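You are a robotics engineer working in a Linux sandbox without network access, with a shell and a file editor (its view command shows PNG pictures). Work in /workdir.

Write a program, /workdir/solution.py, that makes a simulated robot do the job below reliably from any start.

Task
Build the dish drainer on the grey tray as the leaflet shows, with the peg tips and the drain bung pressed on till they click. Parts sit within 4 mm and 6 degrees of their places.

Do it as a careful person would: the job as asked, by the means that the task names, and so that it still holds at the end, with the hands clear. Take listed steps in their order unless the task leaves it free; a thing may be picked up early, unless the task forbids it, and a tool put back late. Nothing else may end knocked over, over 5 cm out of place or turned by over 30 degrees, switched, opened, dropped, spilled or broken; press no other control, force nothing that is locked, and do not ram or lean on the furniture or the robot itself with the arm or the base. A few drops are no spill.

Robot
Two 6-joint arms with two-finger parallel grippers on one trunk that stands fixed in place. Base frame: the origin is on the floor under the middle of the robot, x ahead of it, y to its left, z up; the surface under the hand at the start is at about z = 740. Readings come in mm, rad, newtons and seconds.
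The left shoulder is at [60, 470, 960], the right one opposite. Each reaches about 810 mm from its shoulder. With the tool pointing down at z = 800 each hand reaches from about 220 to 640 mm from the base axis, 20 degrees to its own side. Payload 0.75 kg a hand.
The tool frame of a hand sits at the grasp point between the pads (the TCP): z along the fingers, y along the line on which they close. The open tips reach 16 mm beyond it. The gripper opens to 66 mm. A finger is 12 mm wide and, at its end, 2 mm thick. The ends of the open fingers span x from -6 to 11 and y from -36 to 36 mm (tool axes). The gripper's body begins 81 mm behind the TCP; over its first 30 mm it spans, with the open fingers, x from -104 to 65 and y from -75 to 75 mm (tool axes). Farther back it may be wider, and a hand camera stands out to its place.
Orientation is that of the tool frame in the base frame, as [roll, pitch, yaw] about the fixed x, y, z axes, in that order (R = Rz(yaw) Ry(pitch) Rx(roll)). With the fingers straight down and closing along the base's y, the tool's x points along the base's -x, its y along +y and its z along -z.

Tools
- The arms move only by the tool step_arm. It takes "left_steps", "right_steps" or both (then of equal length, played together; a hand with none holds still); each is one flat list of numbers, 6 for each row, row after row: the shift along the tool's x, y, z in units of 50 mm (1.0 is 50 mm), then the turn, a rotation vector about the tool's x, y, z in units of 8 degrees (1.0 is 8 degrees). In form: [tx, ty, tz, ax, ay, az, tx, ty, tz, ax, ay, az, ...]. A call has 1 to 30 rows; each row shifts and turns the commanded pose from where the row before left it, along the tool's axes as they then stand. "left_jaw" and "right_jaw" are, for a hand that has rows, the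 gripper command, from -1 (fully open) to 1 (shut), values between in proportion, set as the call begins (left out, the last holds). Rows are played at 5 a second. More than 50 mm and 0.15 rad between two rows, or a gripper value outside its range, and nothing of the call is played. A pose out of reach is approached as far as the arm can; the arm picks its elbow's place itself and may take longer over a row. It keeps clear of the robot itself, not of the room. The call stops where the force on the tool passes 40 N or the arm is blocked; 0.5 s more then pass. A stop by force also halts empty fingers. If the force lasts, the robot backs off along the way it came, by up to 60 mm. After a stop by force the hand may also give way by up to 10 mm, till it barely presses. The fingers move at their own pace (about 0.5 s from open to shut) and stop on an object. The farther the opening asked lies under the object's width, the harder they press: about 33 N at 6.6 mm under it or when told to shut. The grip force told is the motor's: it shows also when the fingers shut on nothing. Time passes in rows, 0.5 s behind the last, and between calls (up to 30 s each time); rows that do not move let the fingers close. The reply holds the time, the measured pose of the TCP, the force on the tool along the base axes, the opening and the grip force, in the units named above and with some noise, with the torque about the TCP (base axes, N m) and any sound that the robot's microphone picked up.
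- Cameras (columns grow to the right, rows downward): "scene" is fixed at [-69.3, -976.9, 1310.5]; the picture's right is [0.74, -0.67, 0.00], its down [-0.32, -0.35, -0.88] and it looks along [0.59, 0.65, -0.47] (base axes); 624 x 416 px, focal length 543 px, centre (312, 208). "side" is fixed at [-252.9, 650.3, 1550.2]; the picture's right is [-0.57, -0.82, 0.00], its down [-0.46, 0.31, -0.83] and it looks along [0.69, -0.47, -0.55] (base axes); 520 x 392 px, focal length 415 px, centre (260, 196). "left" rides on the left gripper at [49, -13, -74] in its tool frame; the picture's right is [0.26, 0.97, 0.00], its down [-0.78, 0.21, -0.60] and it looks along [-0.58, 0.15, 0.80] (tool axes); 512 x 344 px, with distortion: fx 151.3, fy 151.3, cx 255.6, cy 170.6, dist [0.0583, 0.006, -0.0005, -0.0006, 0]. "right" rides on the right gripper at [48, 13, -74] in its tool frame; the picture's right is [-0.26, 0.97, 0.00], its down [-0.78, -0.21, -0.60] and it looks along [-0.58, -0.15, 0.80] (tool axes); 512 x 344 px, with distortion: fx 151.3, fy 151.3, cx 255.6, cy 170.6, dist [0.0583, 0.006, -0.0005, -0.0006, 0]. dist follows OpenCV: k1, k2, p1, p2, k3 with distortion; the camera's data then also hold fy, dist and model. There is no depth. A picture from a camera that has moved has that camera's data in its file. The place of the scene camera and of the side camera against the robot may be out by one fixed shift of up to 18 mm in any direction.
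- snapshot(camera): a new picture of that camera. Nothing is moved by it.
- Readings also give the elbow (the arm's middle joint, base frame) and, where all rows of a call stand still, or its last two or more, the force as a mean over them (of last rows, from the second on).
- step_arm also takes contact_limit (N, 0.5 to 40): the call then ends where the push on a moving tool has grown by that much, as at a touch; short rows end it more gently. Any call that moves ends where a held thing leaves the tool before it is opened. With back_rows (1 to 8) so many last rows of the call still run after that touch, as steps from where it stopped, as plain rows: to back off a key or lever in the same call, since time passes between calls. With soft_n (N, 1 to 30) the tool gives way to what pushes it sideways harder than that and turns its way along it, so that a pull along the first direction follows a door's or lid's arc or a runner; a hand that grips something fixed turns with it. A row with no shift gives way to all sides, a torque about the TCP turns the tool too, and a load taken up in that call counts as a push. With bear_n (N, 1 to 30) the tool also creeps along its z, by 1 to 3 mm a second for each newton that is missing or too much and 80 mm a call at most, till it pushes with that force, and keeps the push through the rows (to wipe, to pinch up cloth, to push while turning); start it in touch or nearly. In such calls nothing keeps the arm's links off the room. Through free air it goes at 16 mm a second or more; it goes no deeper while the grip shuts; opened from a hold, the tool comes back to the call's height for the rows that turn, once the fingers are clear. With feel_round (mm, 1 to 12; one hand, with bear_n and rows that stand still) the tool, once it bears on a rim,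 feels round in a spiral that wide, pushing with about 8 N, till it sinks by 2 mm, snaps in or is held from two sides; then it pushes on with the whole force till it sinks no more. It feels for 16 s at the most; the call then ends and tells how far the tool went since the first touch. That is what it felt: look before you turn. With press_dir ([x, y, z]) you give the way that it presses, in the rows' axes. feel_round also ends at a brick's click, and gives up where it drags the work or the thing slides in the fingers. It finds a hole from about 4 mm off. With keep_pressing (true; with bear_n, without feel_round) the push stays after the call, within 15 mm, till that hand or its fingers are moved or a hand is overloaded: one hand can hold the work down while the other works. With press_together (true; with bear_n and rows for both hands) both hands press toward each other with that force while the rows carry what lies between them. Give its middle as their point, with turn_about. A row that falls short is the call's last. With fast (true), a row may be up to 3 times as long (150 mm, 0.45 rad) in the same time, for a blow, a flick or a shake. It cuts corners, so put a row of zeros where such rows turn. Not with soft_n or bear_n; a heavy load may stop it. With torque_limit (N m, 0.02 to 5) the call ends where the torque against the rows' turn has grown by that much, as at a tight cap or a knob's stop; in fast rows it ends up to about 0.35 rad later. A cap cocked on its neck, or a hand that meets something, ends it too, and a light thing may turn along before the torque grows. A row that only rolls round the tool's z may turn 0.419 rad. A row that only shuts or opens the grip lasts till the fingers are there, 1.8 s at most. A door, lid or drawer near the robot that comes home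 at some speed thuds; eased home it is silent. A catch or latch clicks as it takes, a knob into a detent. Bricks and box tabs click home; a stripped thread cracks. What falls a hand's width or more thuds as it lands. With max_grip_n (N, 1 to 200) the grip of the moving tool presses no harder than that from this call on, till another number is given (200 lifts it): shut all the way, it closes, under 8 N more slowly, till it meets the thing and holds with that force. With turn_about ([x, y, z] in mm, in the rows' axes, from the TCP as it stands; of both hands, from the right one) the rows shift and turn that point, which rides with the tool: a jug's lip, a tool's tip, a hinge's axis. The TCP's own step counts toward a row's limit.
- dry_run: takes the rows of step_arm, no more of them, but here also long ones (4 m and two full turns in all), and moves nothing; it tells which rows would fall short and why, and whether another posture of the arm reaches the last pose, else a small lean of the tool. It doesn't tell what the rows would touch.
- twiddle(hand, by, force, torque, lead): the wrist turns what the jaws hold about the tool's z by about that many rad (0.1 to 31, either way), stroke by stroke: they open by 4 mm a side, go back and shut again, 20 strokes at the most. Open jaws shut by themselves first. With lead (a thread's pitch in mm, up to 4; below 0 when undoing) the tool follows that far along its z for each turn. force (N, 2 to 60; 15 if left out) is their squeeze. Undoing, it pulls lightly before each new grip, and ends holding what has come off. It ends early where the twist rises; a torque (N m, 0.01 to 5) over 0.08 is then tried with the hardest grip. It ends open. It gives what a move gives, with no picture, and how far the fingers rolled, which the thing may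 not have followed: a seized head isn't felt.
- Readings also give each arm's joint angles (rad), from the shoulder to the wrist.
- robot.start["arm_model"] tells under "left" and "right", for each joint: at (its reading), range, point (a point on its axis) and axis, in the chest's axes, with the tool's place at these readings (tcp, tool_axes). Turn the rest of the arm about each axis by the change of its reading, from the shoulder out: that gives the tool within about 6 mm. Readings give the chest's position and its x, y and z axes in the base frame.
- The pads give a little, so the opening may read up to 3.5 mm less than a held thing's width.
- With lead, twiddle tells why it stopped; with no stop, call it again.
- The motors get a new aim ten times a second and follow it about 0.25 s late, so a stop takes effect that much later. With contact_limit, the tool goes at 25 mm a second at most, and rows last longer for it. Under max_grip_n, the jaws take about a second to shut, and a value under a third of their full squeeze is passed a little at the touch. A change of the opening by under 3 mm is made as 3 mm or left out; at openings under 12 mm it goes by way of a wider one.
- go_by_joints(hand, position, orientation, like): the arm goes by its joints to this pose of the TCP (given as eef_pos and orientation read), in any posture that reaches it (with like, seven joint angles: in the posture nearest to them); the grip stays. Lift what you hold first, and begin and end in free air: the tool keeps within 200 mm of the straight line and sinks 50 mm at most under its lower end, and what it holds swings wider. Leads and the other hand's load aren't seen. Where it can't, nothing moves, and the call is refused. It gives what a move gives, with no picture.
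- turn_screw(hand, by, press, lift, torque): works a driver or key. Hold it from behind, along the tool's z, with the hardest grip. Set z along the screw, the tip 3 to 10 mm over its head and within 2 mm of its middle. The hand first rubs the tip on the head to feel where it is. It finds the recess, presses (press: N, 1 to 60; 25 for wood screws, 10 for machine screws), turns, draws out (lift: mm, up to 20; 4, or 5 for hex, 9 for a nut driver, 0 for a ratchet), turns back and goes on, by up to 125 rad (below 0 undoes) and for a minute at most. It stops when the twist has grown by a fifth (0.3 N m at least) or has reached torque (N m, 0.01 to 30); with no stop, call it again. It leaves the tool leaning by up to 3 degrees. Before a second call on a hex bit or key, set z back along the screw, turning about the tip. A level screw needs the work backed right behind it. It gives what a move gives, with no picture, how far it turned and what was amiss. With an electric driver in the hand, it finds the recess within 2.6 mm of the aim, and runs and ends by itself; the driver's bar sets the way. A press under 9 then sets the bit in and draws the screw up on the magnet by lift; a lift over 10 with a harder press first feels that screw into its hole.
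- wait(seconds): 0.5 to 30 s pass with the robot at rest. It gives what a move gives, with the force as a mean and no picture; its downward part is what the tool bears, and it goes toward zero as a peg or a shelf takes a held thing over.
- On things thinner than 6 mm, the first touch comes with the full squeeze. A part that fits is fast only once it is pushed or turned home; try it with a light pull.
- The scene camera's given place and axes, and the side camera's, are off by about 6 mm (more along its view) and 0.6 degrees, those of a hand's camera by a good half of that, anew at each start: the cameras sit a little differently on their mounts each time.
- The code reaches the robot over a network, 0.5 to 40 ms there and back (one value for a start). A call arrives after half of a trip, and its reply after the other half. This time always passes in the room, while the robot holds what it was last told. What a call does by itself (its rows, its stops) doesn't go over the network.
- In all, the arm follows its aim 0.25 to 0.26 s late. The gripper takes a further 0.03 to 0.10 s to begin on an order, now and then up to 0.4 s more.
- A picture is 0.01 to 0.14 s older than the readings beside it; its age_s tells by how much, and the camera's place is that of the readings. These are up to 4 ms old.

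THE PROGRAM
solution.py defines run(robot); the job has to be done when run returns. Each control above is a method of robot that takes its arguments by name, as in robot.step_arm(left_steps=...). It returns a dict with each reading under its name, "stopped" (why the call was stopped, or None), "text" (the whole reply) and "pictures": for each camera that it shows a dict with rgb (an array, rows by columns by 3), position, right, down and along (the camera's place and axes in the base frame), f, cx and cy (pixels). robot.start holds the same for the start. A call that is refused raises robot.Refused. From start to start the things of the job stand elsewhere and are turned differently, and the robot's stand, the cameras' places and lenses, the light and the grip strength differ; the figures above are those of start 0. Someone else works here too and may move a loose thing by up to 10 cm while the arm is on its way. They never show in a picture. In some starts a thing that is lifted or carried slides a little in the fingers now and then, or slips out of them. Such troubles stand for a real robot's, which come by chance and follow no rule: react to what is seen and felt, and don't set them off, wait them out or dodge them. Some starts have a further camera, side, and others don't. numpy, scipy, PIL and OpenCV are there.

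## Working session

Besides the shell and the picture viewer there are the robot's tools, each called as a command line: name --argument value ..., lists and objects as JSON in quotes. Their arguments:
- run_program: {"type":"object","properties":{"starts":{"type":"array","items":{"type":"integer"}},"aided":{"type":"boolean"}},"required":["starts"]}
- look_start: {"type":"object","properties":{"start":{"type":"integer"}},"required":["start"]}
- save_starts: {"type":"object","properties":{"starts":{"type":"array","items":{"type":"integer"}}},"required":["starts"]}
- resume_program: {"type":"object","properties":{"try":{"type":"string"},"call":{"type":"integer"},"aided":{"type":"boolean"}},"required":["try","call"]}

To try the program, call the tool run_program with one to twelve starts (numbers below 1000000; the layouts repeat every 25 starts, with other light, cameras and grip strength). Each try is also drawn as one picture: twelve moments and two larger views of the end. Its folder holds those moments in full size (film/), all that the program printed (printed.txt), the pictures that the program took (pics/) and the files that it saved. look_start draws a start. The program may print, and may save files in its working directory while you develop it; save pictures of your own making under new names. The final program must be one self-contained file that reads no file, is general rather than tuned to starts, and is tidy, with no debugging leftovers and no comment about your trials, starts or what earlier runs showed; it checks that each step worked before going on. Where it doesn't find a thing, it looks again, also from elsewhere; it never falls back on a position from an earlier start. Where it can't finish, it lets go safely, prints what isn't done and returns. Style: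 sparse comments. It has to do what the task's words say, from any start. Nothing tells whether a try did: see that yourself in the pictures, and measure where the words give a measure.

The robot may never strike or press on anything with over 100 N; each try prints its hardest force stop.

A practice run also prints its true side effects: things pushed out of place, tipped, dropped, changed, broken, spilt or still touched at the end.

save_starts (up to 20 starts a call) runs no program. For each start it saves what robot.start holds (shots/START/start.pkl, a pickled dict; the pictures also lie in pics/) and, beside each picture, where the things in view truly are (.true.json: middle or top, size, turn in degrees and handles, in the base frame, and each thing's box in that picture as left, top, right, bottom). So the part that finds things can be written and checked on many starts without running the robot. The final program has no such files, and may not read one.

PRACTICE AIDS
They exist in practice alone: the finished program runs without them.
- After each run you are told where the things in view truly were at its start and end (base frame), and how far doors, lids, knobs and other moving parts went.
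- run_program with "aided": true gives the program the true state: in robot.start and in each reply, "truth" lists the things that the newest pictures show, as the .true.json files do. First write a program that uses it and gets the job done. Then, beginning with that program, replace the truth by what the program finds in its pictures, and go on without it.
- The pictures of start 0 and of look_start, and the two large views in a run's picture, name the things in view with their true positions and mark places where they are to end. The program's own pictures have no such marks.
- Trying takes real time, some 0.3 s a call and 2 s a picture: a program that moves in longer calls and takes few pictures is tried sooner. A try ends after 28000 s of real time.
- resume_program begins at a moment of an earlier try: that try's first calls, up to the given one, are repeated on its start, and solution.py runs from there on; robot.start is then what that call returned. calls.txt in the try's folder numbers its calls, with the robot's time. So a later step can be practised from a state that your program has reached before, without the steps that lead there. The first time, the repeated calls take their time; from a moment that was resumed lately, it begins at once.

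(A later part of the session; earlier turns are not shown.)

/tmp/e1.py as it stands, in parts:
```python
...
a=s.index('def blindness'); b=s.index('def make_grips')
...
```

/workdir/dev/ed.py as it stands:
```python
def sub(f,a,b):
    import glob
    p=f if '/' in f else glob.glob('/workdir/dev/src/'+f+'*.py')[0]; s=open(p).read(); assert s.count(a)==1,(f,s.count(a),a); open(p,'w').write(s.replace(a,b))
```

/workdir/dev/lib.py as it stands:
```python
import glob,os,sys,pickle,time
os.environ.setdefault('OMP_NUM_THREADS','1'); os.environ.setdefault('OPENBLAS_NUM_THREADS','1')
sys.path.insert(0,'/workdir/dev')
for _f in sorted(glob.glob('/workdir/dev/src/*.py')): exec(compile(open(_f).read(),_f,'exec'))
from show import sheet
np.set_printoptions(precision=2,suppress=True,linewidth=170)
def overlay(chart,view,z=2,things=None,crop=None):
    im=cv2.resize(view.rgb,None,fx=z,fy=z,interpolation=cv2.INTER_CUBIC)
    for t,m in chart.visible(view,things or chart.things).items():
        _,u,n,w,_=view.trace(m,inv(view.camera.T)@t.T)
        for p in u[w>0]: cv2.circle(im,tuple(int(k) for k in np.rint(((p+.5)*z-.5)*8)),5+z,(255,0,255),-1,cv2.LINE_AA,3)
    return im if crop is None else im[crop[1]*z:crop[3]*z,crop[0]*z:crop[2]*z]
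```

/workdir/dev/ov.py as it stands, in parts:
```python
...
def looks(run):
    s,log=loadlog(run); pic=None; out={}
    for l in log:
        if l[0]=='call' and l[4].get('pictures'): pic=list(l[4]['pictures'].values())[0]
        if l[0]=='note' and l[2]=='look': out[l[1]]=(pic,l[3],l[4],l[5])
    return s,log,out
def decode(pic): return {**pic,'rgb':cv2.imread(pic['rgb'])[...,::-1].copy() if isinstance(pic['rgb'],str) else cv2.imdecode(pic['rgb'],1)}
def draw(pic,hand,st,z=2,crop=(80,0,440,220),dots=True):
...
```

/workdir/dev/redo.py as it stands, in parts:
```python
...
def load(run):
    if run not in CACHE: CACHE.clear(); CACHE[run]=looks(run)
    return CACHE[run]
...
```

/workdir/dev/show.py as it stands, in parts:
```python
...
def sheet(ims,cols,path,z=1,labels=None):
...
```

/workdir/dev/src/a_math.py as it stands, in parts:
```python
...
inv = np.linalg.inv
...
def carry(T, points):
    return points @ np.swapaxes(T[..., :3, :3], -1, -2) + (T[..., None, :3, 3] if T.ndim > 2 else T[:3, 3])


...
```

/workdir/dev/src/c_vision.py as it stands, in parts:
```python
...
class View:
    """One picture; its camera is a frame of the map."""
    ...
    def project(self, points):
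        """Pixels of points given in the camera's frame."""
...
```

```bash
cd /workdir; cat dev/src/k_*.py; cat dev/exp/log.py dev/exp/e3.py
```

```text
FLOOR = 5.0
SQUEEZE = {'tip': 6, 'bung': 7, 'cup': 9}
FEELERS = np.array([(0, 0), (0, 0)] + [(np.cos(k * FULL / 6), np.sin(k * FULL / 6)) for k in (0, 3, 1, 4, 5, 2)])
DEPTHS = np.array([2.5, 5.5, 9, 14, 20, 28, 38, 48, 58])
TRIES = 10


def nearest_turn(thing, T):
    """The turn about its own axis that leaves a thing as it is and brings pose T nearest to its pose."""
    yaw = np.arctan2(*(inv(T) @ thing.T)[1::-1, 0])
    return pose(turn=EZ * (yaw if len(TURNS[thing.kind]) > 2 else np.pi * np.round(yaw / np.pi)))


class Fitting:
    """Lowers what an arm holds into a seat, which it enters by the given travel."""

    def __init__(self, world, arm, seat, travel):
        self.world, self.arm, self.thing, self.seat, self.travel, self.clicks = world, arm, arm.held, seat, travel, world.clicks
        self.turn = inv(seat()) @ world.offers(arm, self.thing, seat(), travel + 12, [present_grip(arm)])[1][0] @ self.thing.local

    def tool(self, height, aside=(0, 0), lean=(0, 0, 0)):
        """The tool's pose that has the thing's foot so far over its seat."""
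        T = pose((*aside, height)) @ self.seat() @ self.turn
        T = spin(lean, T[:3, 3]) @ T @ inv(self.thing.local)
        if strain(self.arm, T) >= NEVER and self.miss()[2] > self.travel:
            raise Setback(f'the {self.thing.kind} is held badly')
        return T

    def miss(self):
        return self.thing.T[:3, 3] - self.seat()[:3, 3]

    def watch(self):
        self.thing.loosen(CREEP)
        self.world.watch(self.arm, *[self.world.tray] * (self.travel > 0), self.thing)

    def hover(self, aside, lean=(0, 0, 0)):
        """Comes to rest just over the seat's mouth."""
        self.arm.settle(self.tool(self.travel + 5, aside, lean), EZ * 6)
        self.watch()
        for _ in range(4):
            self.arm.settle(self.tool(self.travel + 2.5 + 6 * norm(lean), aside, lean), EZ * 6)
            if norm(self.miss()[:2] - aside) < (0.45 if self.travel else 3):
                break
        self.world.trace('near', aside, self.miss(), quality([self.thing]))

    def sink(self, depths, aside, lean=(0, 0, 0), slack=2.2):
        """Goes down by steps till the thing stays behind."""
        for height in self.travel - depths:
            if height < self.miss()[2] - 0.5:
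                self.world.checked(self.arm, self.arm.advance(self.tool(height, aside, lean)))
                self.world.trace('down', height, self.miss(), self.arm.force, self.arm.width)
                if self.miss()[2] > height + slack:
                    break

    def hook(self, number):
        """Dips the edge of a leaning foot into the hole, draws it against the hole's wall and rights it there."""
        arm, travel, scene, hand = self.arm, self.travel, self.world.scene(self.arm), hand_solid(self.arm.grip.opening)
        ways = about(2, np.arange(8) * FULL / 8)[:, :3, 0]
        tools = [spin(np.cross(EZ, way) * 10 * DEG, self.seat()[:3, 3] + EZ * travel) @ self.tool(travel) for way in ways]
        costs = np.array([strain(arm, T) + crowding(scene.gap(hand, T) - 4) for T in tools])
        way = ways[np.argmin(costs + min(number, 2) * self.world.random.random(8))]
        lean, short = np.cross(EZ, way) * 10 * DEG, -2.3 * way[:2]
        self.world.glide(arm, self.tool(travel + 11, short, lean))
        self.hover(short, lean)
        self.sink(np.array([0.5, 2, 3.5]), short, lean, 1.2)
        touch, mouth, shares = self.miss()[2], self.thing.T[:3, 3], np.r_[np.linspace(0, 1, 8), 1]
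        for poses, drags in (([self.tool(touch - 1.5 * s, short * (1 - s), lean) for s in shares], shares),
                             ([self.tool(touch - 1.5 - 4 * s, (0, 0), lean * (1 - s)) for s in shares], 1 - shares ** 2)):
            self.world.checked(arm, arm.bear_along(poses, 1.5 * (np.outer(drags[1:], way) - EZ), mouth))
        arm.turning = np.sign(arm.links.solve(self.tool(travel - 8)) - arm.links.solve(self.tool(travel - 4)))

    def lower(self):
        """Tries gently, and a little aside each time, till the thing is in."""
        world, travel = self.world, self.travel
        world.come_over(self.arm, self.tool(travel + 12))
        world.travel(self.arm, self.tool(travel + 12))
        self.watch()
        bearing = np.arctan2(*(self.arm.camera.T - self.thing.T)[1::-1, 3]) + 0.5 * self.arm.misses
        asides = (1.6 + 1.1 * (self.arm.misses % 2)) * FEELERS[:None if travel else 2] @ about(2, bearing)[:2, :2].T
        self.arm.misses += 1
        for number, aside in enumerate(asides):
            if self.thing.kind == 'peg':
                self.hook(number)
                aside = (0, 0)
            else:
                self.hover(aside)
            self.sink(np.r_[DEPTHS[DEPTHS < travel - 2], travel + 0.5], aside)
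            if self.miss()[2] < max(2.5, travel - 2.5 if self.thing.kind in SNAPPING else min(6, 0.3 * travel)):
                return
            if self.miss()[2] < travel - 4:
                world.glide(self.arm, self.tool(travel + 6), 5)
            world.tray.loosen([0.5, 0.5, 0, 0, 0, 0.003])
        raise Setback(f'the {self.thing.kind} did not go in')

    def press(self):
        """Presses straight down, harder and harder, with a new grip if need be; tells if the thing clicked."""
        world, arm = self.world, self.arm
        for most in (22, 26, 34):
            world.jaws(arm, 0)
            T, point = self.tool(0), self.thing.T[:3, 3]
            for force in range(6, most + 1, 4):
                if world.clicks == self.clicks and arm.T[2, 3] > T[2, 3] - 5:
                    reply = arm.advance(raised(T, arm.T[2, 3] - T[2, 3] - 1), arm.push_for(-EZ * force, point))
                    world.trace('push', force, arm.T[:3, 3] - T[:3, 3], arm.force, arm.width, reply['text'])
            arm.anchor()
            if world.clicks > self.clicks:
                return True
            world.jaws(arm, arm.grip.opening)
            arm.settle(raised(T, 1.5), EZ * 4)
        return False


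class Builder(Mover):
    """The steps of the leaflet."""

    def trace(self, *words):
        pass

    def list_steps(self):
        """Each step has a kind of part, its seat on the tray, how far it goes in, and the steps that it rests on."""
        def steps(kind, seats, travel, on=()):
            seats = sorted(seats, key=lambda T: -norm(carry(self.tray.T, T[:3, 3]) - self.right.links.shoulder))
            return [SimpleNamespace(kind=kind, seat=T, travel=travel, on=list(on), part=None, tries=0) for T in seats]

        rails = steps('hoop rail', [pose((D.hx, y, FLOOR)) for y in (D.hy0, D.hy1)], 17)
        peg_rail = steps('peg rail', [pose((0, D.py, FLOOR))], 17)
        hoops = steps('hoop', [pose((D.hx + x, -28, FLOOR), EZ * np.pi / 2) for x in range(-85, 86, 34)], 22, rails)
        pegs = steps('peg', [pose((x, D.py, FLOOR)) for x in (-85, 0, 85)], 24, peg_rail)
        tips = [steps('tip', [raised(peg.seat, 106.5)], 11.5, [peg])[0] for peg in pegs]
        bung = steps('bung', [pose((D.boss_x, D.boss_y, FLOOR))], 8.3)
        cup = steps('cup', [pose((D.ring_x, D.ring_y, FLOOR))], 13)
        return rails + peg_rail + hoops + pegs + tips + bung + cup + steps('strainer', [raised(cup[0].seat, 4)], 68, cup)

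    def seat(self, step):
        """Where a step's part has to go, by where the parts under it really sit."""
        T = self.tray.T @ step.seat
        moves = [under.part.T @ inv(self.tray.T @ under.seat @ nearest_turn(under.part, self.tray.T @ under.seat)) for under in step.on]
        if step.kind == 'hoop':
            feet = [carry(move, carry(self.tray.T, np.array([step.seat[0, 3], under.seat[1, 3], 25])))
                    for move, under in zip(moves, step.on)]
            across = unit((feet[0] - feet[1]) * [1, 1, 0])
            return from_axes(np.r_[np.mean(feet, 0)[:2], T[2, 3]], across * np.sign(across @ T[:3, 0]),
                             np.cross(EZ, across) * np.sign(across @ T[:3, 0]), EZ)
        mouth = T[:3, 3] + EZ * step.travel
        return pose(carry(moves[0], mouth) - mouth) @ T if moves else T

    def sits(self, step, part):
        """If the part is in its place."""
        T = self.tray.T @ step.seat
        T = T @ nearest_turn(part, T)
        shift = middle(part) - carry(T, part.shape.middle)
        axes = [2] if len(TURNS[part.kind]) > 2 else [0, 2]
        return not part.lost and norm(shift) < 4 and all(part.T[:3, i] @ T[:3, i] > np.cos(6 * DEG) for i in axes)

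    def pin(self, step, part):
        """Enters in the map that the part is in the step's seat, with the play that it has there."""
        T, parent = self.seat(step), step.on[0].part if len(step.on) == 1 else self.tray
        local = inv(parent.T) @ T @ nearest_turn(part, T)
        tilt = 0.002 if 'rail' in part.kind else 0.012
        part.attach(parent, local, [0.3, 0.3, 0.8 if part.kind in SNAPPING else 0.2, tilt, tilt, 0.003], local[:3, 3])

    def watch(self, arm, *unsure):
        """Looks, and gives up the attempt if something is not where the map has it."""
        self.look(arm, *unsure)
        for thing in unsure:
            thing.lost = thing.parent not in self.arms and self.amiss(thing, 0.55)
        for thing in self.things:
            if thing.lost and thing not in self.missing:
                raise Setback(f'the {thing.kind} is not where it was')

    def come_over(self, arm, T, opening=None):
        """Stops well above a pose, to see that the way down is free."""
        self.make_room(arm, T[:3, 3])
        if norm(arm.T[:3, 3] - T[:3, 3]) > 70:
            above = arm.links.tool(arm.nearest(raised(T, 55)))
            if strain(arm, above) < NEVER and self.scene(arm).gap(loaded(arm, opening or arm.width), above) > 8:
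                self.travel(arm, above, opening)
                self.watch(arm, *filter(None, [arm.held]))

    def close_on(self, arm, thing, grip, relative):
        """Brings the open hand from close by to its pose relative to the thing, and shuts it."""
        for _ in range(2):
            self.watch(arm, thing)
            shift, _ = offset(arm.T, thing.T @ relative @ BACK)
            if norm(shift) < 4:
                break
            self.glide(arm, thing.T @ relative @ BACK)
        self.glide(arm, thing.T @ relative @ pose(-EZ * 12))
        self.look(arm, thing)
        arm.settle(thing.T @ relative, -arm.T[:3, 2] * 10)
        if norm(offset(arm.T, thing.T @ relative)[0]) > 1.5:
            arm.settle(thing.T @ relative, -arm.T[:3, 2] * 6)
        self.jaws(arm, 0, SQUEEZE.get(thing.kind, 200))
        if not 0.4 * grip.width < arm.width < grip.width + 4:
            self.jaws(arm, grip.opening)
            thing.lost, thing.level = thing.parent not in self.arms, 1
            raise Setback(f'the grip missed the {thing.kind}')

    def fetch(self, thing, plan):
        arm, relative = plan.arm, inv(thing.T) @ plan.tool
        self.come_over(arm, thing.T @ relative @ BACK, plan.grip.opening)
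        self.travel(arm, thing.T @ relative @ BACK, plan.grip.opening)
        thing.loosen([1, 1, 0.5, 0.005, 0.005, 0.01])
        self.close_on(arm, thing, plan.grip, relative)
        T, under = arm.T, self.family([self.tray]) if self.over_tray(middle(thing)) else []
        self.take_up(arm, thing, plan.grip)
        self.glide(arm, raised(T, 32), 8)
        self.look(arm, thing)
        if any(t.lost for t in under):
            self.glide(arm, T, 5)
            self.release(arm)
            raise Setback(f'the {thing.kind} is caught')

    def hand_over(self, thing, plan):
        giver, taker, passing = plan.arm, plan.passing.taker, plan.passing
        relative = nearest_turn(thing, giver.T @ inv(plan.grip.T)).T @ plan.grip.T @ inv(passing.giving) @ passing.taking
        self.make_room(giver, passing.giving[:3, 3])
        self.travel(giver, passing.giving)
        thing.loosen(CREEP)
        self.look(giver, thing)
        self.travel(taker, thing.T @ relative @ BACK, passing.grip.opening)
        giver.anchor()
        self.close_on(taker, thing, passing.grip, relative)
        self.jaws(giver, plan.grip.opening)
        giver.held = None
        self.take_up(taker, thing, passing.grip)
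        self.glide(giver, giver.T @ BACK)
        self.look(taker, thing)
        self.park(giver)

    def release(self, arm):
        self.jaws(arm, arm.grip.opening)
        self.let_go(arm)

    def lay_down(self, arm, T):
        thing = arm.held
        Fitting(self, arm, lambda: T, 0).lower()
        self.release(arm)
        self.glide(arm, arm.T @ BACK)
        self.watch(arm, thing)

    def unload(self, arm):
        """Lays what the hand holds on a free spot of the mat, turned as it is."""
        thing, body = arm.held, loaded(arm, arm.grip.opening)
        spots, room = self.spots(thing)
        self.back_off(arm)
        for spot in spots[np.argsort(norm(spots - middle(thing)) - 10 * room.clip(max=30))[:40]]:
            T = pose(spot - middle(thing)) @ arm.T
            T = raised(T, spot[2] + 3 - (carry(T, body.probes[:, :3])[:, 2] - body.probes[:, 3]).min())
            if max(strain(arm, T), strain(arm, raised(T, 40))) < NEVER and self.scene(arm).gap(body, T) > 2:
                self.make_room(arm, spot)
                self.travel(arm, raised(T, 40))
                self.glide(arm, T, 6)
                self.release(arm)
                thing.lost = True
                return self.glide(arm, raised(arm.T, 40))
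        raise Setback(f'no room to lay the {thing.kind} down')

    def fit_in(self, arm, thing, step):
        fitting = Fitting(self, arm, lambda: self.seat(step), step.travel)
        fitting.lower()
        if thing.kind not in SNAPPING:
            before = quality([thing])
            thing.loosen(CREEP)
            self.look(arm, self.tray, thing)
            self.trace('seated', step.kind, thing.T[:3, 3] - self.seat(step)[:3, 3], before, quality([thing]), self.sits(step, thing))
            if self.amiss(thing, 0.55 * before) or not self.sits(step, thing):
                self.glide(arm, raised(arm.T, step.travel + 12), 5)
                raise Setback(f'the {thing.kind} gave way in the fingers')
        elif fitting.press():
            self.clicked.add(thing)
        self.release(arm)
        self.pin(step, thing)
        self.tray.loosen([0.5, 0.5, 0, 0, 0, 0.003])
        self.glide(arm, arm.T @ BACK)
        self.look(arm, self.tray)
        self.trace('released', step.kind, thing.T[:3, 3] - self.seat(step)[:3, 3], quality([thing]), thing.shown, thing in self.clicked)
        if thing not in self.clicked and (self.amiss(thing, 0.55) or not self.sits(step, thing)):
            self.recheck(step, thing)

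    def recheck(self, step, part):
        """Looks from two more sides if a part is in its seat; if not, it is lost."""
        part.lost = True
        views = self.views_of(middle(part), 45 + 0.45 * part.shape.size, 2, self.tray)
        self.pin(step, part)
        results = []
        for view in views:
            self.fit(view, [part])
            results.append(copy.copy(part))
        part.lost = quality(results) < 0.5
        self.trace('rechecked', step.kind, part.T[:3, 3] - self.seat(step)[:3, 3], quality(results), len(views))

    def free(self, kind):
        return [t for t in self.parts(kind) if not t.lost and all(t is not step.part for step in self.steps)]

    def attempt(self, step):
        """Gets a part to the step's seat, by as many stages as it takes."""
        for arm in self.arms:
            if arm.held and arm.held.kind != step.kind:
                self.unload(arm)
        for _ in range(6):
            free = [arm.held for arm in self.arms if arm.held] or sorted(self.free(step.kind), key=lambda t: (
                not self.sits(step, t), t.parent is self.holder, self.failures.get(t, 0), t.T[1, 3]))
            thing, plan = next(((t, plan) for t in free for plan in [self.plan(t, self.seat(step), step.travel + 12)] if plan), (None, None))
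            if plan is None:
                self.missing -= set(self.parts(step.kind))
                for t in free:
                    if t.parent in self.arms:
                        self.unload(t.parent)
                    t.lost = True
                raise Setback(f'no {step.kind} can be brought there')
            self.failures[thing] = self.failures.get(thing, 0) + 1
            self.trace('plan', step.kind, plan)
            if plan.arm.held is not thing:
                self.fetch(thing, plan)
            if hasattr(plan, 'passing'):
                self.hand_over(thing, plan)
            elif hasattr(plan, 'stop'):
                self.lay_down(plan.arm, plan.stop)
            else:
                return self.fit_in(plan.arm, thing, step)

    def recover(self):
        """Finds what was lost, the biggest things first. Less is asked of one that shows poorly in this light."""
        for thing in sorted((t for t in self.things if t.lost and t not in self.missing), key=lambda t: -t.shape.size):
            before = middle(thing)
            if not self.locate(thing):
                self.missing.add(thing)
            if thing.lost or norm(middle(thing) - before) < 3:
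                thing.level = max(0.85 * thing.level, 0.6)

    def review(self):
        """Notes which steps are done, and returns those that are not."""
        for step in self.steps:
            if step.part and (step.part.lost or step.part.parent in [self.mat, *self.arms]):
                step.part = None
            for part in self.free(step.kind) if not step.part and all(under.part for under in step.on) else ():
                if part.parent not in self.arms and self.sits(step, part) and (part in self.clicked or step.kind not in SNAPPING):
                    step.part = part
                    if part.parent is self.mat:
                        self.pin(step, part)
        return [step for step in self.steps if not step.part]

    def inspect(self):
        """Looks the drainer over once more; a part that does not show in its place is sought."""
        results = {step.part: [] for step in self.steps}

        def look():
            self.look(self.right, self.tray)
            for part in results:
                results[part].append(copy.copy(part))

        point = middle(self.tray) + EZ * 60
        bearing = np.arctan2(*(point - self.right.links.shoulder)[1::-1]) / DEG
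        self.tour(self.right, [hand_pose(point, bearing + turn, 22, bearing + turn) @ pose((-28, 0, -150)) for turn in (-40, 0, 40)], look)
        self.trace('inspected', [round(quality(shots), 2) for shots in results.values()])
        for step in self.steps:
            if quality(results[step.part]) < 0.45 and sum(shot.shown for shot in results[step.part]) > 25:
                self.recheck(step, step.part)

    def build(self):
        """Does the steps in their order, each till it is done or has failed too often."""
        self.missing, self.clicked, self.failures, self.steps = set(), set(), {}, []
        self.survey()
        self.recover()
        self.steps, inspected, shaken = self.list_steps(), False, False
        self.trace('surveyed')
        for _ in range(TRIES * len(self.steps)):
            try:
                for arm in self.arms if shaken else ():
                    self.back_off(arm)
                shaken = False
                self.recover()
                pending = self.review()
                if pending and pending[0].tries < TRIES:
                    self.whim, inspected = min(pending[0].tries, 3), False
                    pending[0].tries += 1
                    if self.tray.lost:
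                        self.missing.discard(self.tray)
                    else:
                        self.attempt(pending[0])
                elif pending or inspected:
                    break
                else:
                    self.inspect()
                    inspected = True
            except (Setback, self.robot.Refused) as setback:
                self.trace('setback', str(setback))
                shaken = True

    def finish(self):
        """Frees the hands and takes them away."""
        for arm in self.arms:
            for action in (self.back_off, self.unload, self.unload, self.park, self.back_off, self.park):
                if arm.held or action != self.unload:
                    with contextlib.suppress(Setback, self.robot.Refused):
                        action(arm)


def run(robot):
    builder = Builder(robot)
    builder.build()
    builder.finish()
    pending = builder.review()
    print('Not done: ' + ', '.join(step.kind for step in pending) if pending else 'The drainer is built.')
import pickle, time
cv2.setNumThreads(1)
class Tap:
    """Wraps the robot and records all."""
    def __init__(s,robot): s.r=robot; s.start=robot.start; s.log=[]; s.n=s.pics=0; s.Refused=robot.Refused
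    def __getattr__(s,name):
        def f(**k):
            s.n+=1
            try: r=getattr(s.r,name)(**k)
            except s.Refused as e: s.log.append(('refused',s.n,name,k,str(e))); raise
            c=dict(r); c.pop('truth',None)
            if c.get('pictures'):
                c['pictures']={n:{**p,'rgb':s.pics} for n,p in c['pictures'].items()}; s.pics+=1
            s.log.append(('call',s.n,name,k,c)); return r
        return f
    def note(s,*a): s.log.append(('note',s.n)+a)
    def dump(s): pickle.dump((s.start,s.log),open('log.pkl','wb'))
def state(w):
    return dict(things=[(t.kind,t.T,t.match,t.shown) for t in w.things],lost=[t.lost for t in w.things],cpu=time.process_time(),arms={a.hand:dict(T=a.T,q=a.q,bias=a.bias,camera=a.camera.T,aim=a.aim,width=a.width,held=None if a.held is None else w.things.index(a.held)) for a in w.arms})
def plain(x):
    if isinstance(x,Arm): return x.hand
    if isinstance(x,SimpleNamespace): return {k:plain(v) for k,v in vars(x).items()}
    return x
_look=Mover.look
def look(s,arm,*u):
    v=_look(s,arm,*u); s.robot.note('look',arm.hand,state(s),[s.things.index(t) for t in u]); return v
Mover.look=look
_find=World.find
def find(s,t,m,*a):
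    q=_find(s,t,m,*a); s.robot.note('find',t.kind,s.things.index(t),q,t.T,len(m.views)); return q
World.find=find
Builder.trace=lambda s,*a: s.robot.note(*map(plain,a))
class Stop(Exception): pass
def run(robot):
    tap=Tap(robot); w=Builder(tap); t0=time.time(); S=[]
    def trace(*a):
        tap.note(*map(plain,a))
        if a[0]=='setback': S.append(a[1])
        if a[0] in('setback','plan') and (len(S)>=7 or tap.n>1150 or time.time()-t0>2900): raise Stop
    w.trace=trace
    try: w.build(); w.finish()
    except Stop: print('stopped early')
    except Exception as e:
        import traceback; tap.note('error',traceback.format_exc()); print('ERR',repr(e))
    tap.note('end',state(w)); tap.dump(); print('done',sum(s.part is not None for s in w.steps),'setbacks',len(S),'calls',tap.n,'cpu',round(time.process_time()),'wall',round(time.time()-t0))
```

```bash
cd /workdir; cat dev/n.sh; cat dev/notes.py; cat dev/ov2.py; cat dev/h2.py; cat dev/redo.py
```

```text
#!/bin/bash
python /workdir/dev/notes.py "$@" | sed 's/np.float64//g; s/\([0-9]\.[0-9][0-9]\)[0-9]*/\1/g; s/  */ /g' | cut -c1-${W:-130}
import sys,pickle,numpy as np,re
np.set_printoptions(precision=2,suppress=True,linewidth=200)
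def short(x):
    if isinstance(x,np.ndarray) and x.shape==(4,4):
        return f'T{x[:3,3].round(1).tolist()}z{x[:3,2].round(2).tolist()}'.replace(', ',',')
    if isinstance(x,(float,np.floating)): return f'{x:.2f}'
    if isinstance(x,dict): return '{..}'
    if isinstance(x,str) and 'left_eef_pos' in x:
        return ' | '.join(l for l in x.split('\n') if not re.match(r'(left_|right_|chest|time|right joints|left joints|stopped)',l))
    return str(x).replace(', ',',')
if __name__=='__main__':
    s,log=pickle.load(open(sys.argv[1]+'/log.pkl','rb')); a=int(sys.argv[2]) if len(sys.argv)>2 else 0; b=int(sys.argv[3]) if len(sys.argv)>3 else 9999; keep=sys.argv[4:]
    for l in log:
        if l[0]=='note' and l[2]!='look' and a<=l[1]<=b and (not keep or l[2] in keep): print(l[1],*[short(x) for x in (l[2:-1] if l[2]=='down' else l[2:])])
import sys; sys.path.insert(0,'/workdir/dev')
from ov import *
ims=[];lab=[]
for a in sys.argv[1:]:
    r,n=a.split(':'); s,log,L=looks(glob.glob('runs/'+r.replace('_','_start'))[0]); d=not n.endswith('r'); n=max(k for k in L if k<=int(n.rstrip('r')))
    ims.append(draw(*L[n][:3],z=2,crop=(0,0,512,230) if os.environ.get("F") else (70,0,440,210),dots=d)); lab.append(a)
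sheet(ims,2,'dev/v/a.png',labels=lab)
import sys; sys.path.insert(0,'/workdir/dev')
from ov import *
ims=[];lab=[]
for a in sys.argv[1:]:
    r,n=a.split(':'); s,log,L=looks('runs/'+r); n=max(k for k in L if k<=int(n)); pic,hand,st,_=L[n]
    t=st['things'][st['arms'][hand]['held']]; v=View(decode(pic),SimpleNamespace(T=st['arms'][hand]['camera']))
    u=v.project(carry(inv(v.camera.T)@t[1],SHAPES[t[0]].probes[:,:3])); c=np.clip((u.min(0)+u.max(0))/2,(60,75),(452,269)).astype(int)
    for d in (1,0): ims.append(draw(pic,hand,st,4,(c[0]-45,c[1]-75,c[0]+45,c[1]+75),d)); lab.append(f'{r[-2:]}:{n}')
sheet(ims,4,'dev/v/a.png',labels=lab)
"""world_at(run,n): the map as logged at the last look before call n (poses only); views_at: frozen views."""
from ov import *
CACHE={}
def load(run):
    if run not in CACHE: CACHE.clear(); CACHE[run]=looks(run)
    return CACHE[run]
def world_at(run,n):
    s,log,L=load(run)
    class R:
        start=s
        def snapshot(self,camera): return s
    w=Builder(R()); st=L[max(k for k in L if k<=n)][2]
    for a in w.arms:
        d=st['arms'][a.hand]; a.errors=np.r_[d['bias'],np.zeros(6)]
        a.read([l[4] for l in log if l[0]=='call' and l[1]<=n and 'left_width' in l[4]][-1]); a.camera.local=inv(d['T'])@d['camera']
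    for (k,T,m,sh),lost in list(zip(st['things'],st['lost']))[4:]:
        if k in('bench','mat'): t=w.mat=Thing(w,'mat',None,T,[0]*6)
        else: t=Thing(w,k,w.mat,inv(w.mat.T)@T,[1,1,1,.01,.01,.01]); t.lost=lost
    if not w.parts('holder'): Thing(w,'holder',w.mat,pose(),[0]*6)
    w.holder,w.tray=w.parts('holder')[0],w.parts('tray')[0]
    for a in w.arms:
        d=st['arms'][a.hand]
        if d['held'] is not None: t=a.held=w.things[d['held']]; t.attach(a,inv(d['T'])@t.T,[1,1,1,.01,.01,.01])
    w.missing=set(); w.log=log
    return w
def views_at(run,ns,w,freeze=False):
    L=load(run)[2]; out=[]
    for n in ns:
        pic,hand,st,_=L[n]; v=View(decode(pic),Fixture(w.mat,st['arms'][hand]['camera'])); v.size=np.array([512,344]); i=0 if hand=='left' else 2
        v.fingers=[SimpleNamespace(kind=k,T=T,margin=1.5,shape=SHAPES[k]) for k,T,_,_ in st['things'][i:i+2]]; out.append(w.freeze(v) if freeze else v)
    return out
def crop(w,v,t,r=40,size=200,dots=True):
    u=np.clip(v.project(carry(inv(v.camera.T),middle(t))).astype(int),r,v.size-r-1)
    return cv2.resize(overlay(w,v,3,[t] if dots else [w.mat],(u[0]-r,u[1]-r,u[0]+r,u[1]+r)),(size,size),interpolation=cv2.INTER_AREA)
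```

```bash
cd /workdir; dev/n.sh runs/013_start87 0 2000 plan setback released rechecked | cut -c1-200 | tail -32
```

```text
86 released hoop rail [0.28 0.03 0.07] 1.11 130.83 False
86 plan hoop rail {..}
115 released hoop rail [0.12 0.08 0.08] 1.10 130.86 False
115 plan peg rail {..}
144 released peg rail [ 0.11 -0.12 -0.05] 1.04 110.79 False
144 plan hoop {..}
175 released hoop [-0.04 0.11 -0.03] 1.11 94.81 False
175 plan hoop {..}
210 released hoop [ 0.05 -0.09 0.01] 0.81 98.06 False
210 plan hoop {..}
245 released hoop [-0.03 -0.06 -0. ] 0.73 98.63 False
245 plan hoop {..}
276 released hoop [-0.13 -0.01 -0.04] 1.05 99.31 False
276 plan hoop {..}
307 released hoop [-0.04 0.24 0.01] 1.01 101.24 False
307 plan hoop {..}
323 setback the holder is not where it was
332 plan hoop {..}
349 plan hoop {..}
407 setback the hoop did not go in
411 plan hoop {..}
490 setback the hoop did not go in
494 plan hoop {..}
512 plan hoop {..}
528 plan hoop {..}
528 setback no clear way
530 plan hoop {..}
530 setback no clear way
532 plan hoop {..}
532 setback no clear way
534 plan hoop {..}
534 setback no clear way
```

```bash
cd /workdir; dev/n.sh runs/013_start87 307 530 | cut -c1-150 | head -70; python - <<'E'
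import pickle,numpy as np
np.set_printoptions(precision=2,suppress=True,linewidth=200)
s,log=pickle.load(open('runs/013_start87/log.pkl','rb'))
for l in log:
    if l[0]=='note' and l[2]=='plan' and l[1]>300 and l[1]<532:
        p=l[4]; print(l[1],p['arm'],round(p['cost'],1),'grip',p['grip']['T'][:3,3],p['grip']['T'][:3,2],p['grip']['T'][:3,0],'tool',p['tool'][:3,3], 'pass' if 'passing' in p else '')
E
```

```text
307 released hoop [-0.04 0.24 0.01] 1.01 101.24 False
307 plan hoop {..}
323 setback the holder is not where it was
332 find holder 5 0.99 T[499.7,47.9,751.1]z[-0.0,0.0,1.0] 3
332 plan hoop {..}
349 plan hoop {..}
358 near [0. 0.] [-0.1 0.43 25.15] 1.08
359 down 19.50 [-0.38 0.29 23.23] [ 3.5 1.5 11. ]
366 near [0. 0.] [ 0.19 0.22 23.97] 1.10
367 down 19.50 [ 0.49 0.14 23.32] [ 7.4 3.4 12.9]
376 near [1.59 0.17] [ 1.48 -0.05 25.04] 1.07
377 down 19.50 [ 0.84 0.54 23.48] [ 4.4 1.5 12.1]
382 near [-1.59 -0.17] [-1.78 -0.39 24.49] 1.11
383 down 19.50 [-1.98 -0.43 23.27] [ 7.8 3.1 15.3]
388 near [0.65 1.46] [ 0.72 1.15 24.04] 1.06
389 down 19.50 [ 0.62 0.86 23.13] [ 3.7 0.7 12.5]
394 near [-0.65 -1.46] [-0.36 -1.16 25.7 ] 1.06
395 down 19.50 [-0.02 -0.66 23.4 ] [ 4.7 1.8 12.9]
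400 near [ 0.94 -1.29] [ 1.03 -1.32 24.78] 1.04
401 down 19.50 [ 1.11 -1.31 23.55] [ 3.2 0.8 12.9]
406 near [-0.94 1.29] [-0.98 1.54 24.53] 1.08
407 down 19.50 [-0.86 1.66 22.62] [ 2.8 1.2 10.8]
407 setback the hoop did not go in
411 plan hoop {..}
420 near [0. 0.] [-0.11 -0.11 24.32] 1.07
421 down 19.50 [-0.55 0.19 22.67] [3.5 2. 8.9]
426 near [0. 0.] [ 0.18 0.16 24.81] 1.10
427 down 19.50 [-0.32 -0.02 22.63] [3.7 0.5 9. ]
438 near [2.17 1.61] [ 1.45 1.34 24.31] 1.13
439 down 19.50 [ 1.65 1.19 22.28] [-0.1 -0.2 8.5]
450 near [-2.17 -1.61] [-2.63 -1.53 25.03] 1.11
451 down 19.50 [-2.15 -1.57 20.64] [3.4 1.9 7. ]
452 down 16.50 [-0.14 -1.16 19.1 ] [4.4 0.5 7.4]
463 near [-0.31 2.68] [-0.07 3.46 24.71] 1.07
464 down 19.50 [-1.28 3.17 22.24] [2.2 1.9 9. ]
473 near [ 0.31 -2.68] [ 0.09 -2.62 24.12] 1.03
474 down 19.50 [ 0.43 -2.61 21.72] [3.6 2.1 9.8]
479 near [ 2.48 -1.08] [ 2.39 -1.31 24.76] 1.13
480 down 19.50 [ 2.12 -1.22 22.02] [ 4.9 2.1 10.1]
489 near [-2.48 1.08] [-2.31 1.29 24.43] 1.13
490 down 19.50 [-2.18 1.39 21.97] [-0.2 -1.5 7.4]
490 setback the hoop did not go in
494 plan hoop {..}
512 plan hoop {..}
528 plan hoop {..}
528 setback no clear way
530 plan hoop {..}
530 setback no clear way
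307 left 8.9 grip [-21.5   -2.07  93.7 ] [ 0.5   0.3  -0.81] [-0.87  0.17 -0.47] tool [477.75 130.94 848.72] pass
332 left 8.8 grip [-22.32  -2.02  91.77] [ 0.52  0.31 -0.79] [-0.85  0.18 -0.49] tool [ 299.34  470.09 1057.97] pass
349 right 3.9 grip [21.49  3.65 95.04] [-0.49 -0.32 -0.81] [ 0.87 -0.18 -0.45] tool [344.48  30.77 941.79] 
411 right 18.4 grip [24.1   4.36 94.7 ] [-0.47 -0.34 -0.81] [ 0.88 -0.18 -0.44] tool [ 409.95 -303.43  910.05] 
494 right 13.4 grip [23.64  4.55 95.26] [-0.39 -0.37 -0.84] [ 0.92 -0.15 -0.36] tool [ 407.85 -303.05  909.5 ] pass
512 left 9.5 grip [-23.49   0.71  89.2 ] [ 0.8  -0.03 -0.6 ] [-0.6   0.07 -0.8 ] tool [ 333.76   22.09 1016.26] pass
528 right 9.2 grip [22.66  5.22 92.63] [-0.49 -0.56 -0.67] [ 0.87 -0.31 -0.37] tool [421.65 -21.53 934.99] 
530 right 8.3 grip [22.66  5.22 92.63] [-0.49 -0.56 -0.67] [ 0.87 -0.31 -0.37] tool [421.55 -21.51 934.49] 
```

```bash
cd /workdir; python dev/ov2.py 013_87:323 013_87:357 013_87:365 013_87:420 013_87:470 013_87:527
```

```text
(no output)
```

View /workdir/dev/v/a.png

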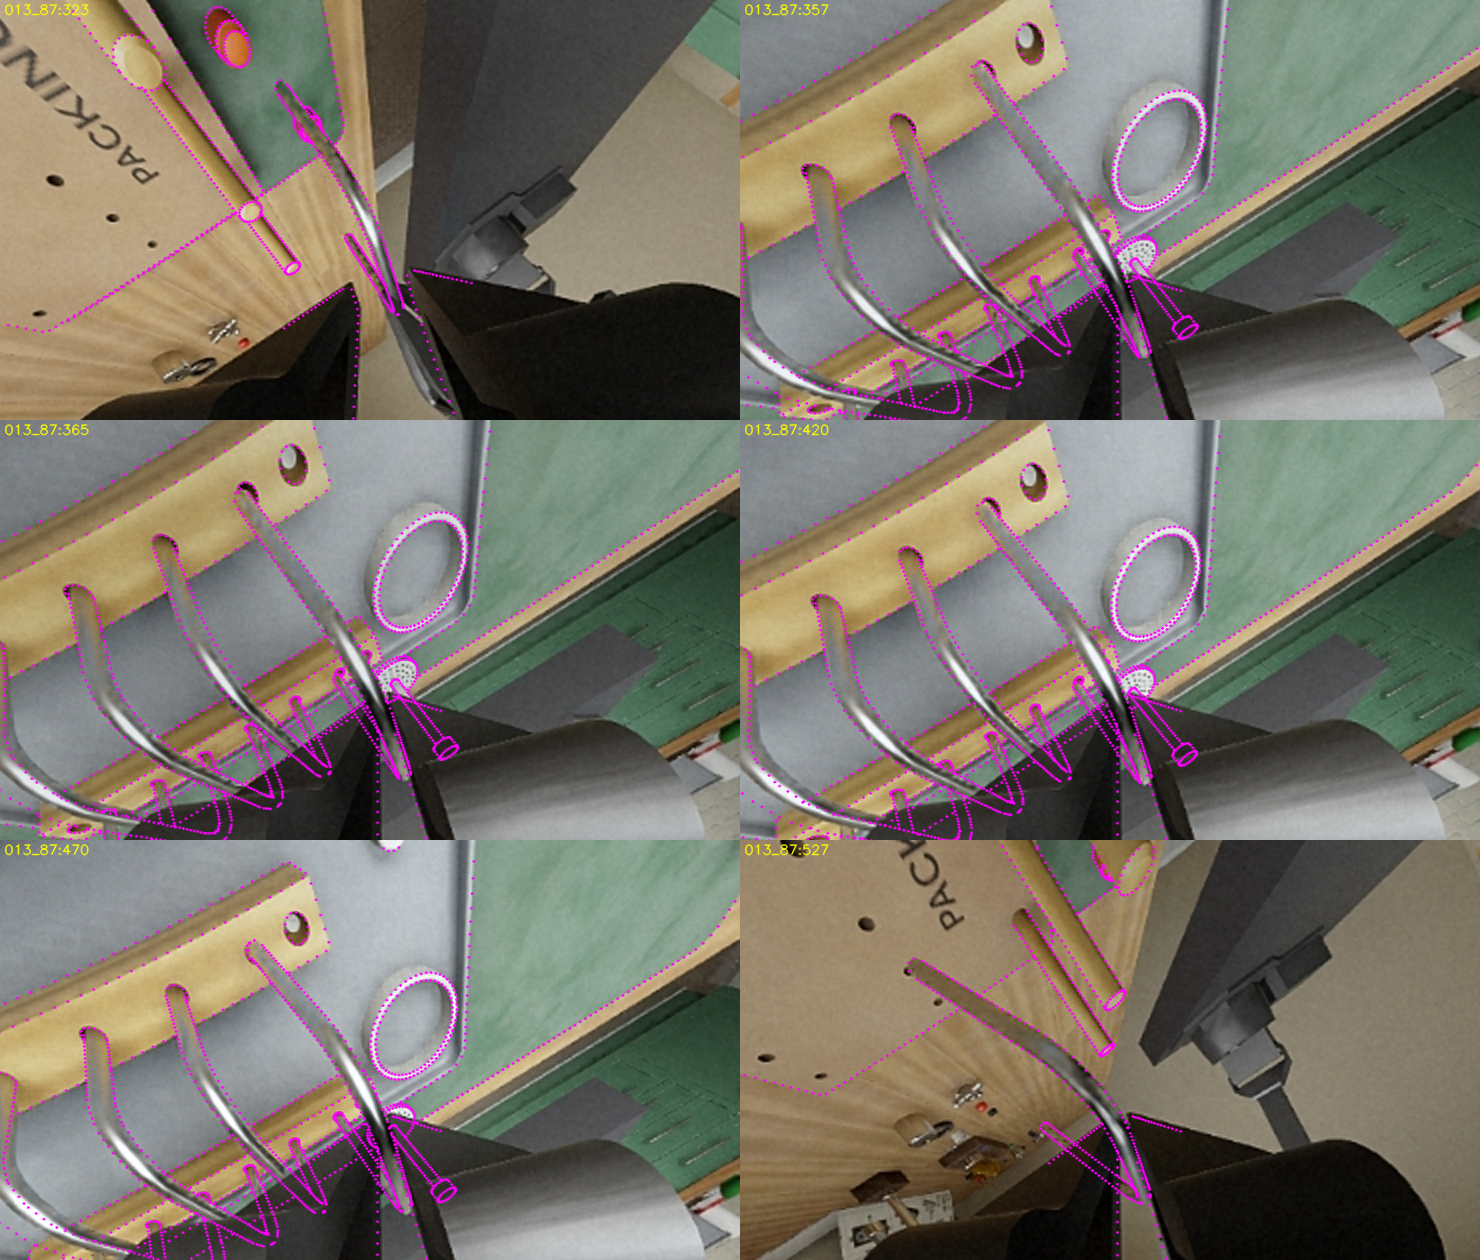

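```bash
cd /workdir; cat dev/ov.py; cat > dev/z2.py <<'E'
# z2.py RUN n n ... : zoom on the feet of the held thing
import sys; sys.path.insert(0,'/workdir/dev')
from ov import *
r=sys.argv[1]; s,log,L=looks(glob.glob('runs/'+r.replace('_','_start'))[0]); ims=[];lab=[]
for n in map(int,sys.argv[2:]):
    n=max(k for k in L if k<=n); pic,hand,st,_=L[n]
    t=st['things'][st['arms'][hand]['held']]; v=View(decode(pic),SimpleNamespace(T=st['arms'][hand]['camera']))
    feet=[(-48,0,0),(48,0,0)] if t[0]=='hoop' else [(0,0,0)]
    for f in feet:
        c=np.clip(v.project(carry(inv(v.camera.T)@t[1],np.array(f,float))),22,(490,322)).astype(int)
        for d in (1,0): ims.append(draw(pic,hand,st,8,(c[0]-22,c[1]-18,c[0]+22,c[1]+18),d)); lab.append(f'{r[-2:]}:{n}')
sheet(ims,4,'dev/v/a.png',labels=lab)
E
python dev/z2.py 013_87 292 357 365 420
```

```text
import sys; sys.path.insert(0,'/workdir/dev')
from lib import *
def loadlog(run):
    s,log=pickle.load(open(run+'/log.pkl','rb')); F=[f for f in sorted(glob.glob(run+'/pics/*.png'),key=lambda f:int(os.path.basename(f).split('_')[0])) if '/000_' not in f]
    for l in log:
        for p in (l[4].get('pictures') or {}).values() if l[0]=='call' else ():
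            if isinstance(p['rgb'],int): p['rgb']=F[p['rgb']]
    return s,log
def looks(run):
    s,log=loadlog(run); pic=None; out={}
    for l in log:
        if l[0]=='call' and l[4].get('pictures'): pic=list(l[4]['pictures'].values())[0]
        if l[0]=='note' and l[2]=='look': out[l[1]]=(pic,l[3],l[4],l[5])
    return s,log,out
def decode(pic): return {**pic,'rgb':cv2.imread(pic['rgb'])[...,::-1].copy() if isinstance(pic['rgb'],str) else cv2.imdecode(pic['rgb'],1)}
def draw(pic,hand,st,z=2,crop=(80,0,440,220),dots=True):
    c=Chart(); v=View(decode(pic),SimpleNamespace(T=st['arms'][hand]['camera']))
    for k,T,m,sh in st['things']:
        t=Thing(c,k,None,T,[1]*6); t.margin=1.5 if 'finger' in k else -.3
    im=cv2.resize(v.rgb,None,fx=z,fy=z,interpolation=cv2.INTER_CUBIC)
    if dots:
      for t,m in c.visible(v,c.things).items():
        _,u,n,w,_=v.trace(m,inv(v.camera.T)@t.T)
        for p in u[w>0]: cv2.circle(im,tuple(int(k) for k in np.rint(((p+.5)*z-.5)*8)),4+z,(255,0,255),-1,cv2.LINE_AA,3)
    return im[crop[1]*z:crop[3]*z,crop[0]*z:crop[2]*z]
if __name__=='__main__':
    s,log,L=looks(sys.argv[1]); ns=[max(k for k in L if k<=int(a.rstrip('r'))) for a in sys.argv[2:]]
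    sheet([draw(*L[n][:3],dots=not a.endswith('r')) for n,a in zip(ns,sys.argv[2:])],2 if len(ns)<7 else 3,'dev/v/a.png',labels=ns)
```

View /workdir/dev/v/a.png

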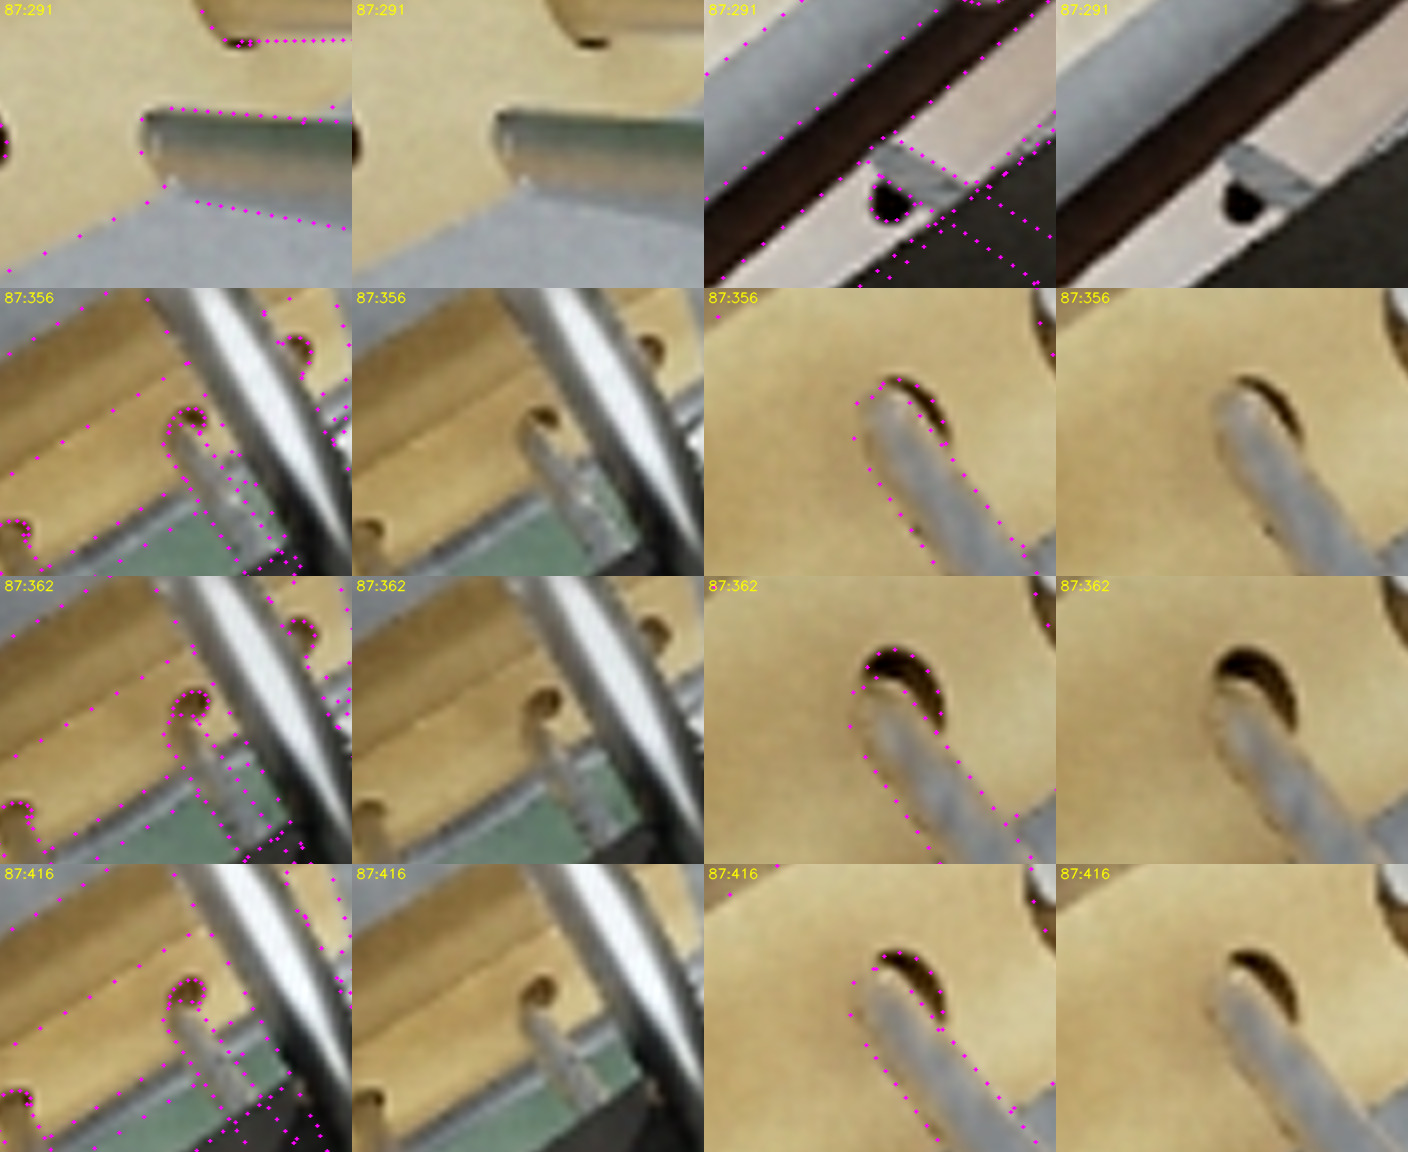

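```bash
cd /workdir; ls runs/013_start87 runs/013_start87/film; cat runs/013_start87/printed.txt | tail -5; python dev/h4.py 013_87 349 492; cat dev/h4.py
```

```text
runs/013_start87:
calls.txt
film
film.png
log.pkl
pics
printed.txt
solution.py

runs/013_start87/film:
00_0s.png
01_18s.png
02_44s.png
03_104s.png
04_158s.png
05_197s.png
06_231s.png
07_302s.png
08_382s.png
09_472s.png
10_583s.png
11_715s.png
stopped early
done 8 setbacks 7 calls 534 cpu 180 wall 1155
351 r tool [ 411. -305.  938.] tray [ 415.1 -261.3  751.4] q1.25/155 held [  4.1 -14.4  51.9] rot [-0. -0. -0.] q1.04/97
353 r tool [ 411. -304.  882.] tray [ 415.1 -261.1  751.4] q1.25/161 held [  4.1 -14.3  51.7] rot [0.1 0.4 0.1] q1.10/98
356 r tool [ 411. -304.  876.] tray [ 415.  -261.   751.4] q1.24/156 held [  4.  -14.3  51.7] rot [0.1 0.5 0.2] q1.11/98
362 r tool [ 412. -303.  876.] tray [ 415.  -260.8  751.3] q1.25/156 held [  2.7 -14.5  52.4] rot [0.5 0.1 0.2] q1.14/97
370 r tool [ 415. -303.  877.] tray [ 415.  -260.6  751.3] q1.26/154 held [  2.2 -14.5  52.6] rot [ 0.6 -0.2  0.2] q1.11/96
380 r tool [ 411. -302.  876.] tray [ 414.8 -260.4  751.3] q1.27/156 held [  2.1 -14.6  52.6] rot [ 0.7 -0.3  0.2] q1.15/96
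386 r tool [ 414. -301.  877.] tray [ 414.9 -260.7  751.3] q1.24/154 held [  1.9 -14.7  52.6] rot [ 0.8 -0.4  0.2] q1.09/97
392 r tool [ 412. -304.  877.] tray [ 414.7 -260.7  751.3] q1.24/156 held [  1.6 -14.8  52.6] rot [ 1.  -0.7  0. ] q1.09/97
398 r tool [ 414. -304.  876.] tray [ 415.2 -260.6  751.3] q1.25/155 held [  1.1 -14.9  52.6] rot [ 1.1 -1.3 -0.1] q1.08/96
404 r tool [ 412. -300.  876.] tray [ 414.9 -260.3  751.3] q1.31/154 held [  1.  -15.1  52.8] rot [ 1.4 -1.4 -0.5] q1.11/95
413 r tool [ 413. -302.  882.] tray [ 414.9 -260.5  751.3] q1.31/153 held [  0.9 -15.1  52.7] rot [ 1.4 -1.8 -0.5] q1.18/93
416 r tool [ 413. -302.  877.] tray [ 414.8 -260.5  751.2] q1.25/154 held [  0.8 -15.2  52.6] rot [ 1.5 -2.  -0.4] q1.10/94
424 r tool [ 412. -302.  877.] tray [ 414.8 -260.7  751.2] q1.30/152 held [  0.5 -15.3  52.6] rot [ 1.6 -2.2 -0.4] q1.13/94
430 r tool [ 415. -300.  877.] tray [ 414.9 -260.5  751.2] q1.27/153 held [ -0.4 -15.3  53.1] rot [ 1.5 -3.1 -0.6] q1.16/90
442 r tool [ 410. -303.  877.] tray [ 414.7 -260.6  751.2] q1.30/150 held [ -0.4 -15.3  53. ] rot [ 1.6 -3.2 -0.5] q1.15/90
455 r tool [ 412. -299.  877.] tray [ 414.6 -260.6  751.2] q1.29/151 held [ -2.4 -15.3  52.7] rot [ 1.5 -6.  -0. ] q1.10/86
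467 r tool [ 413. -305.  877.] tray [ 414.7 -260.4  751.2] q1.32/137 held [ -2.8 -15.5  52.9] rot [ 1.8 -6.3  0.1] q1.07/83
477 r tool [ 415. -303.  877.] tray [ 414.7 -260.7  751.2] q1.32/137 held [ -3.  -15.6  52.9] rot [ 1.9 -6.5 -0.1] q1.17/84
483 r tool [ 410. -300.  877.] tray [ 414.4 -260.4  751.2] q1.31/135 held [ -3.  -15.7  52.9] rot [ 2.  -6.5 -0.1] q1.17/84
import sys; sys.path.insert(0,'/workdir/dev')
from ov import *
s,log,L=looks(glob.glob('runs/'+sys.argv[1].replace('_','_start'))[0]); a,b=int(sys.argv[2]),int(sys.argv[3])
for n,(pic,hand,st,u) in L.items():
    if a<=n<=b:
        A=st['arms'][hand]; tr=[t for t in st['things'] if t[0]=='tray'][0]; h=A['held']
        o=f"{n} {hand[0]} tool {A['T'][:3,3].round(0)} tray {tr[1][:3,3].round(1)} q{tr[2]/USUAL['tray']:.2f}/{tr[3]:.0f}"
        if h is not None:
            t=st['things'][h]; X=inv(A['T'])@t[1]; X0=globals().setdefault('X0_%d%s'%(h,hand),X); o+=f" held {carry(X,SHAPES[t[0]].middle).round(1)} rot {(rotvec(X@inv(X0))/DEG).round(1)} q{t[2]/USUAL[t[0]]:.2f}/{t[3]:.0f}"
        print(o)
```

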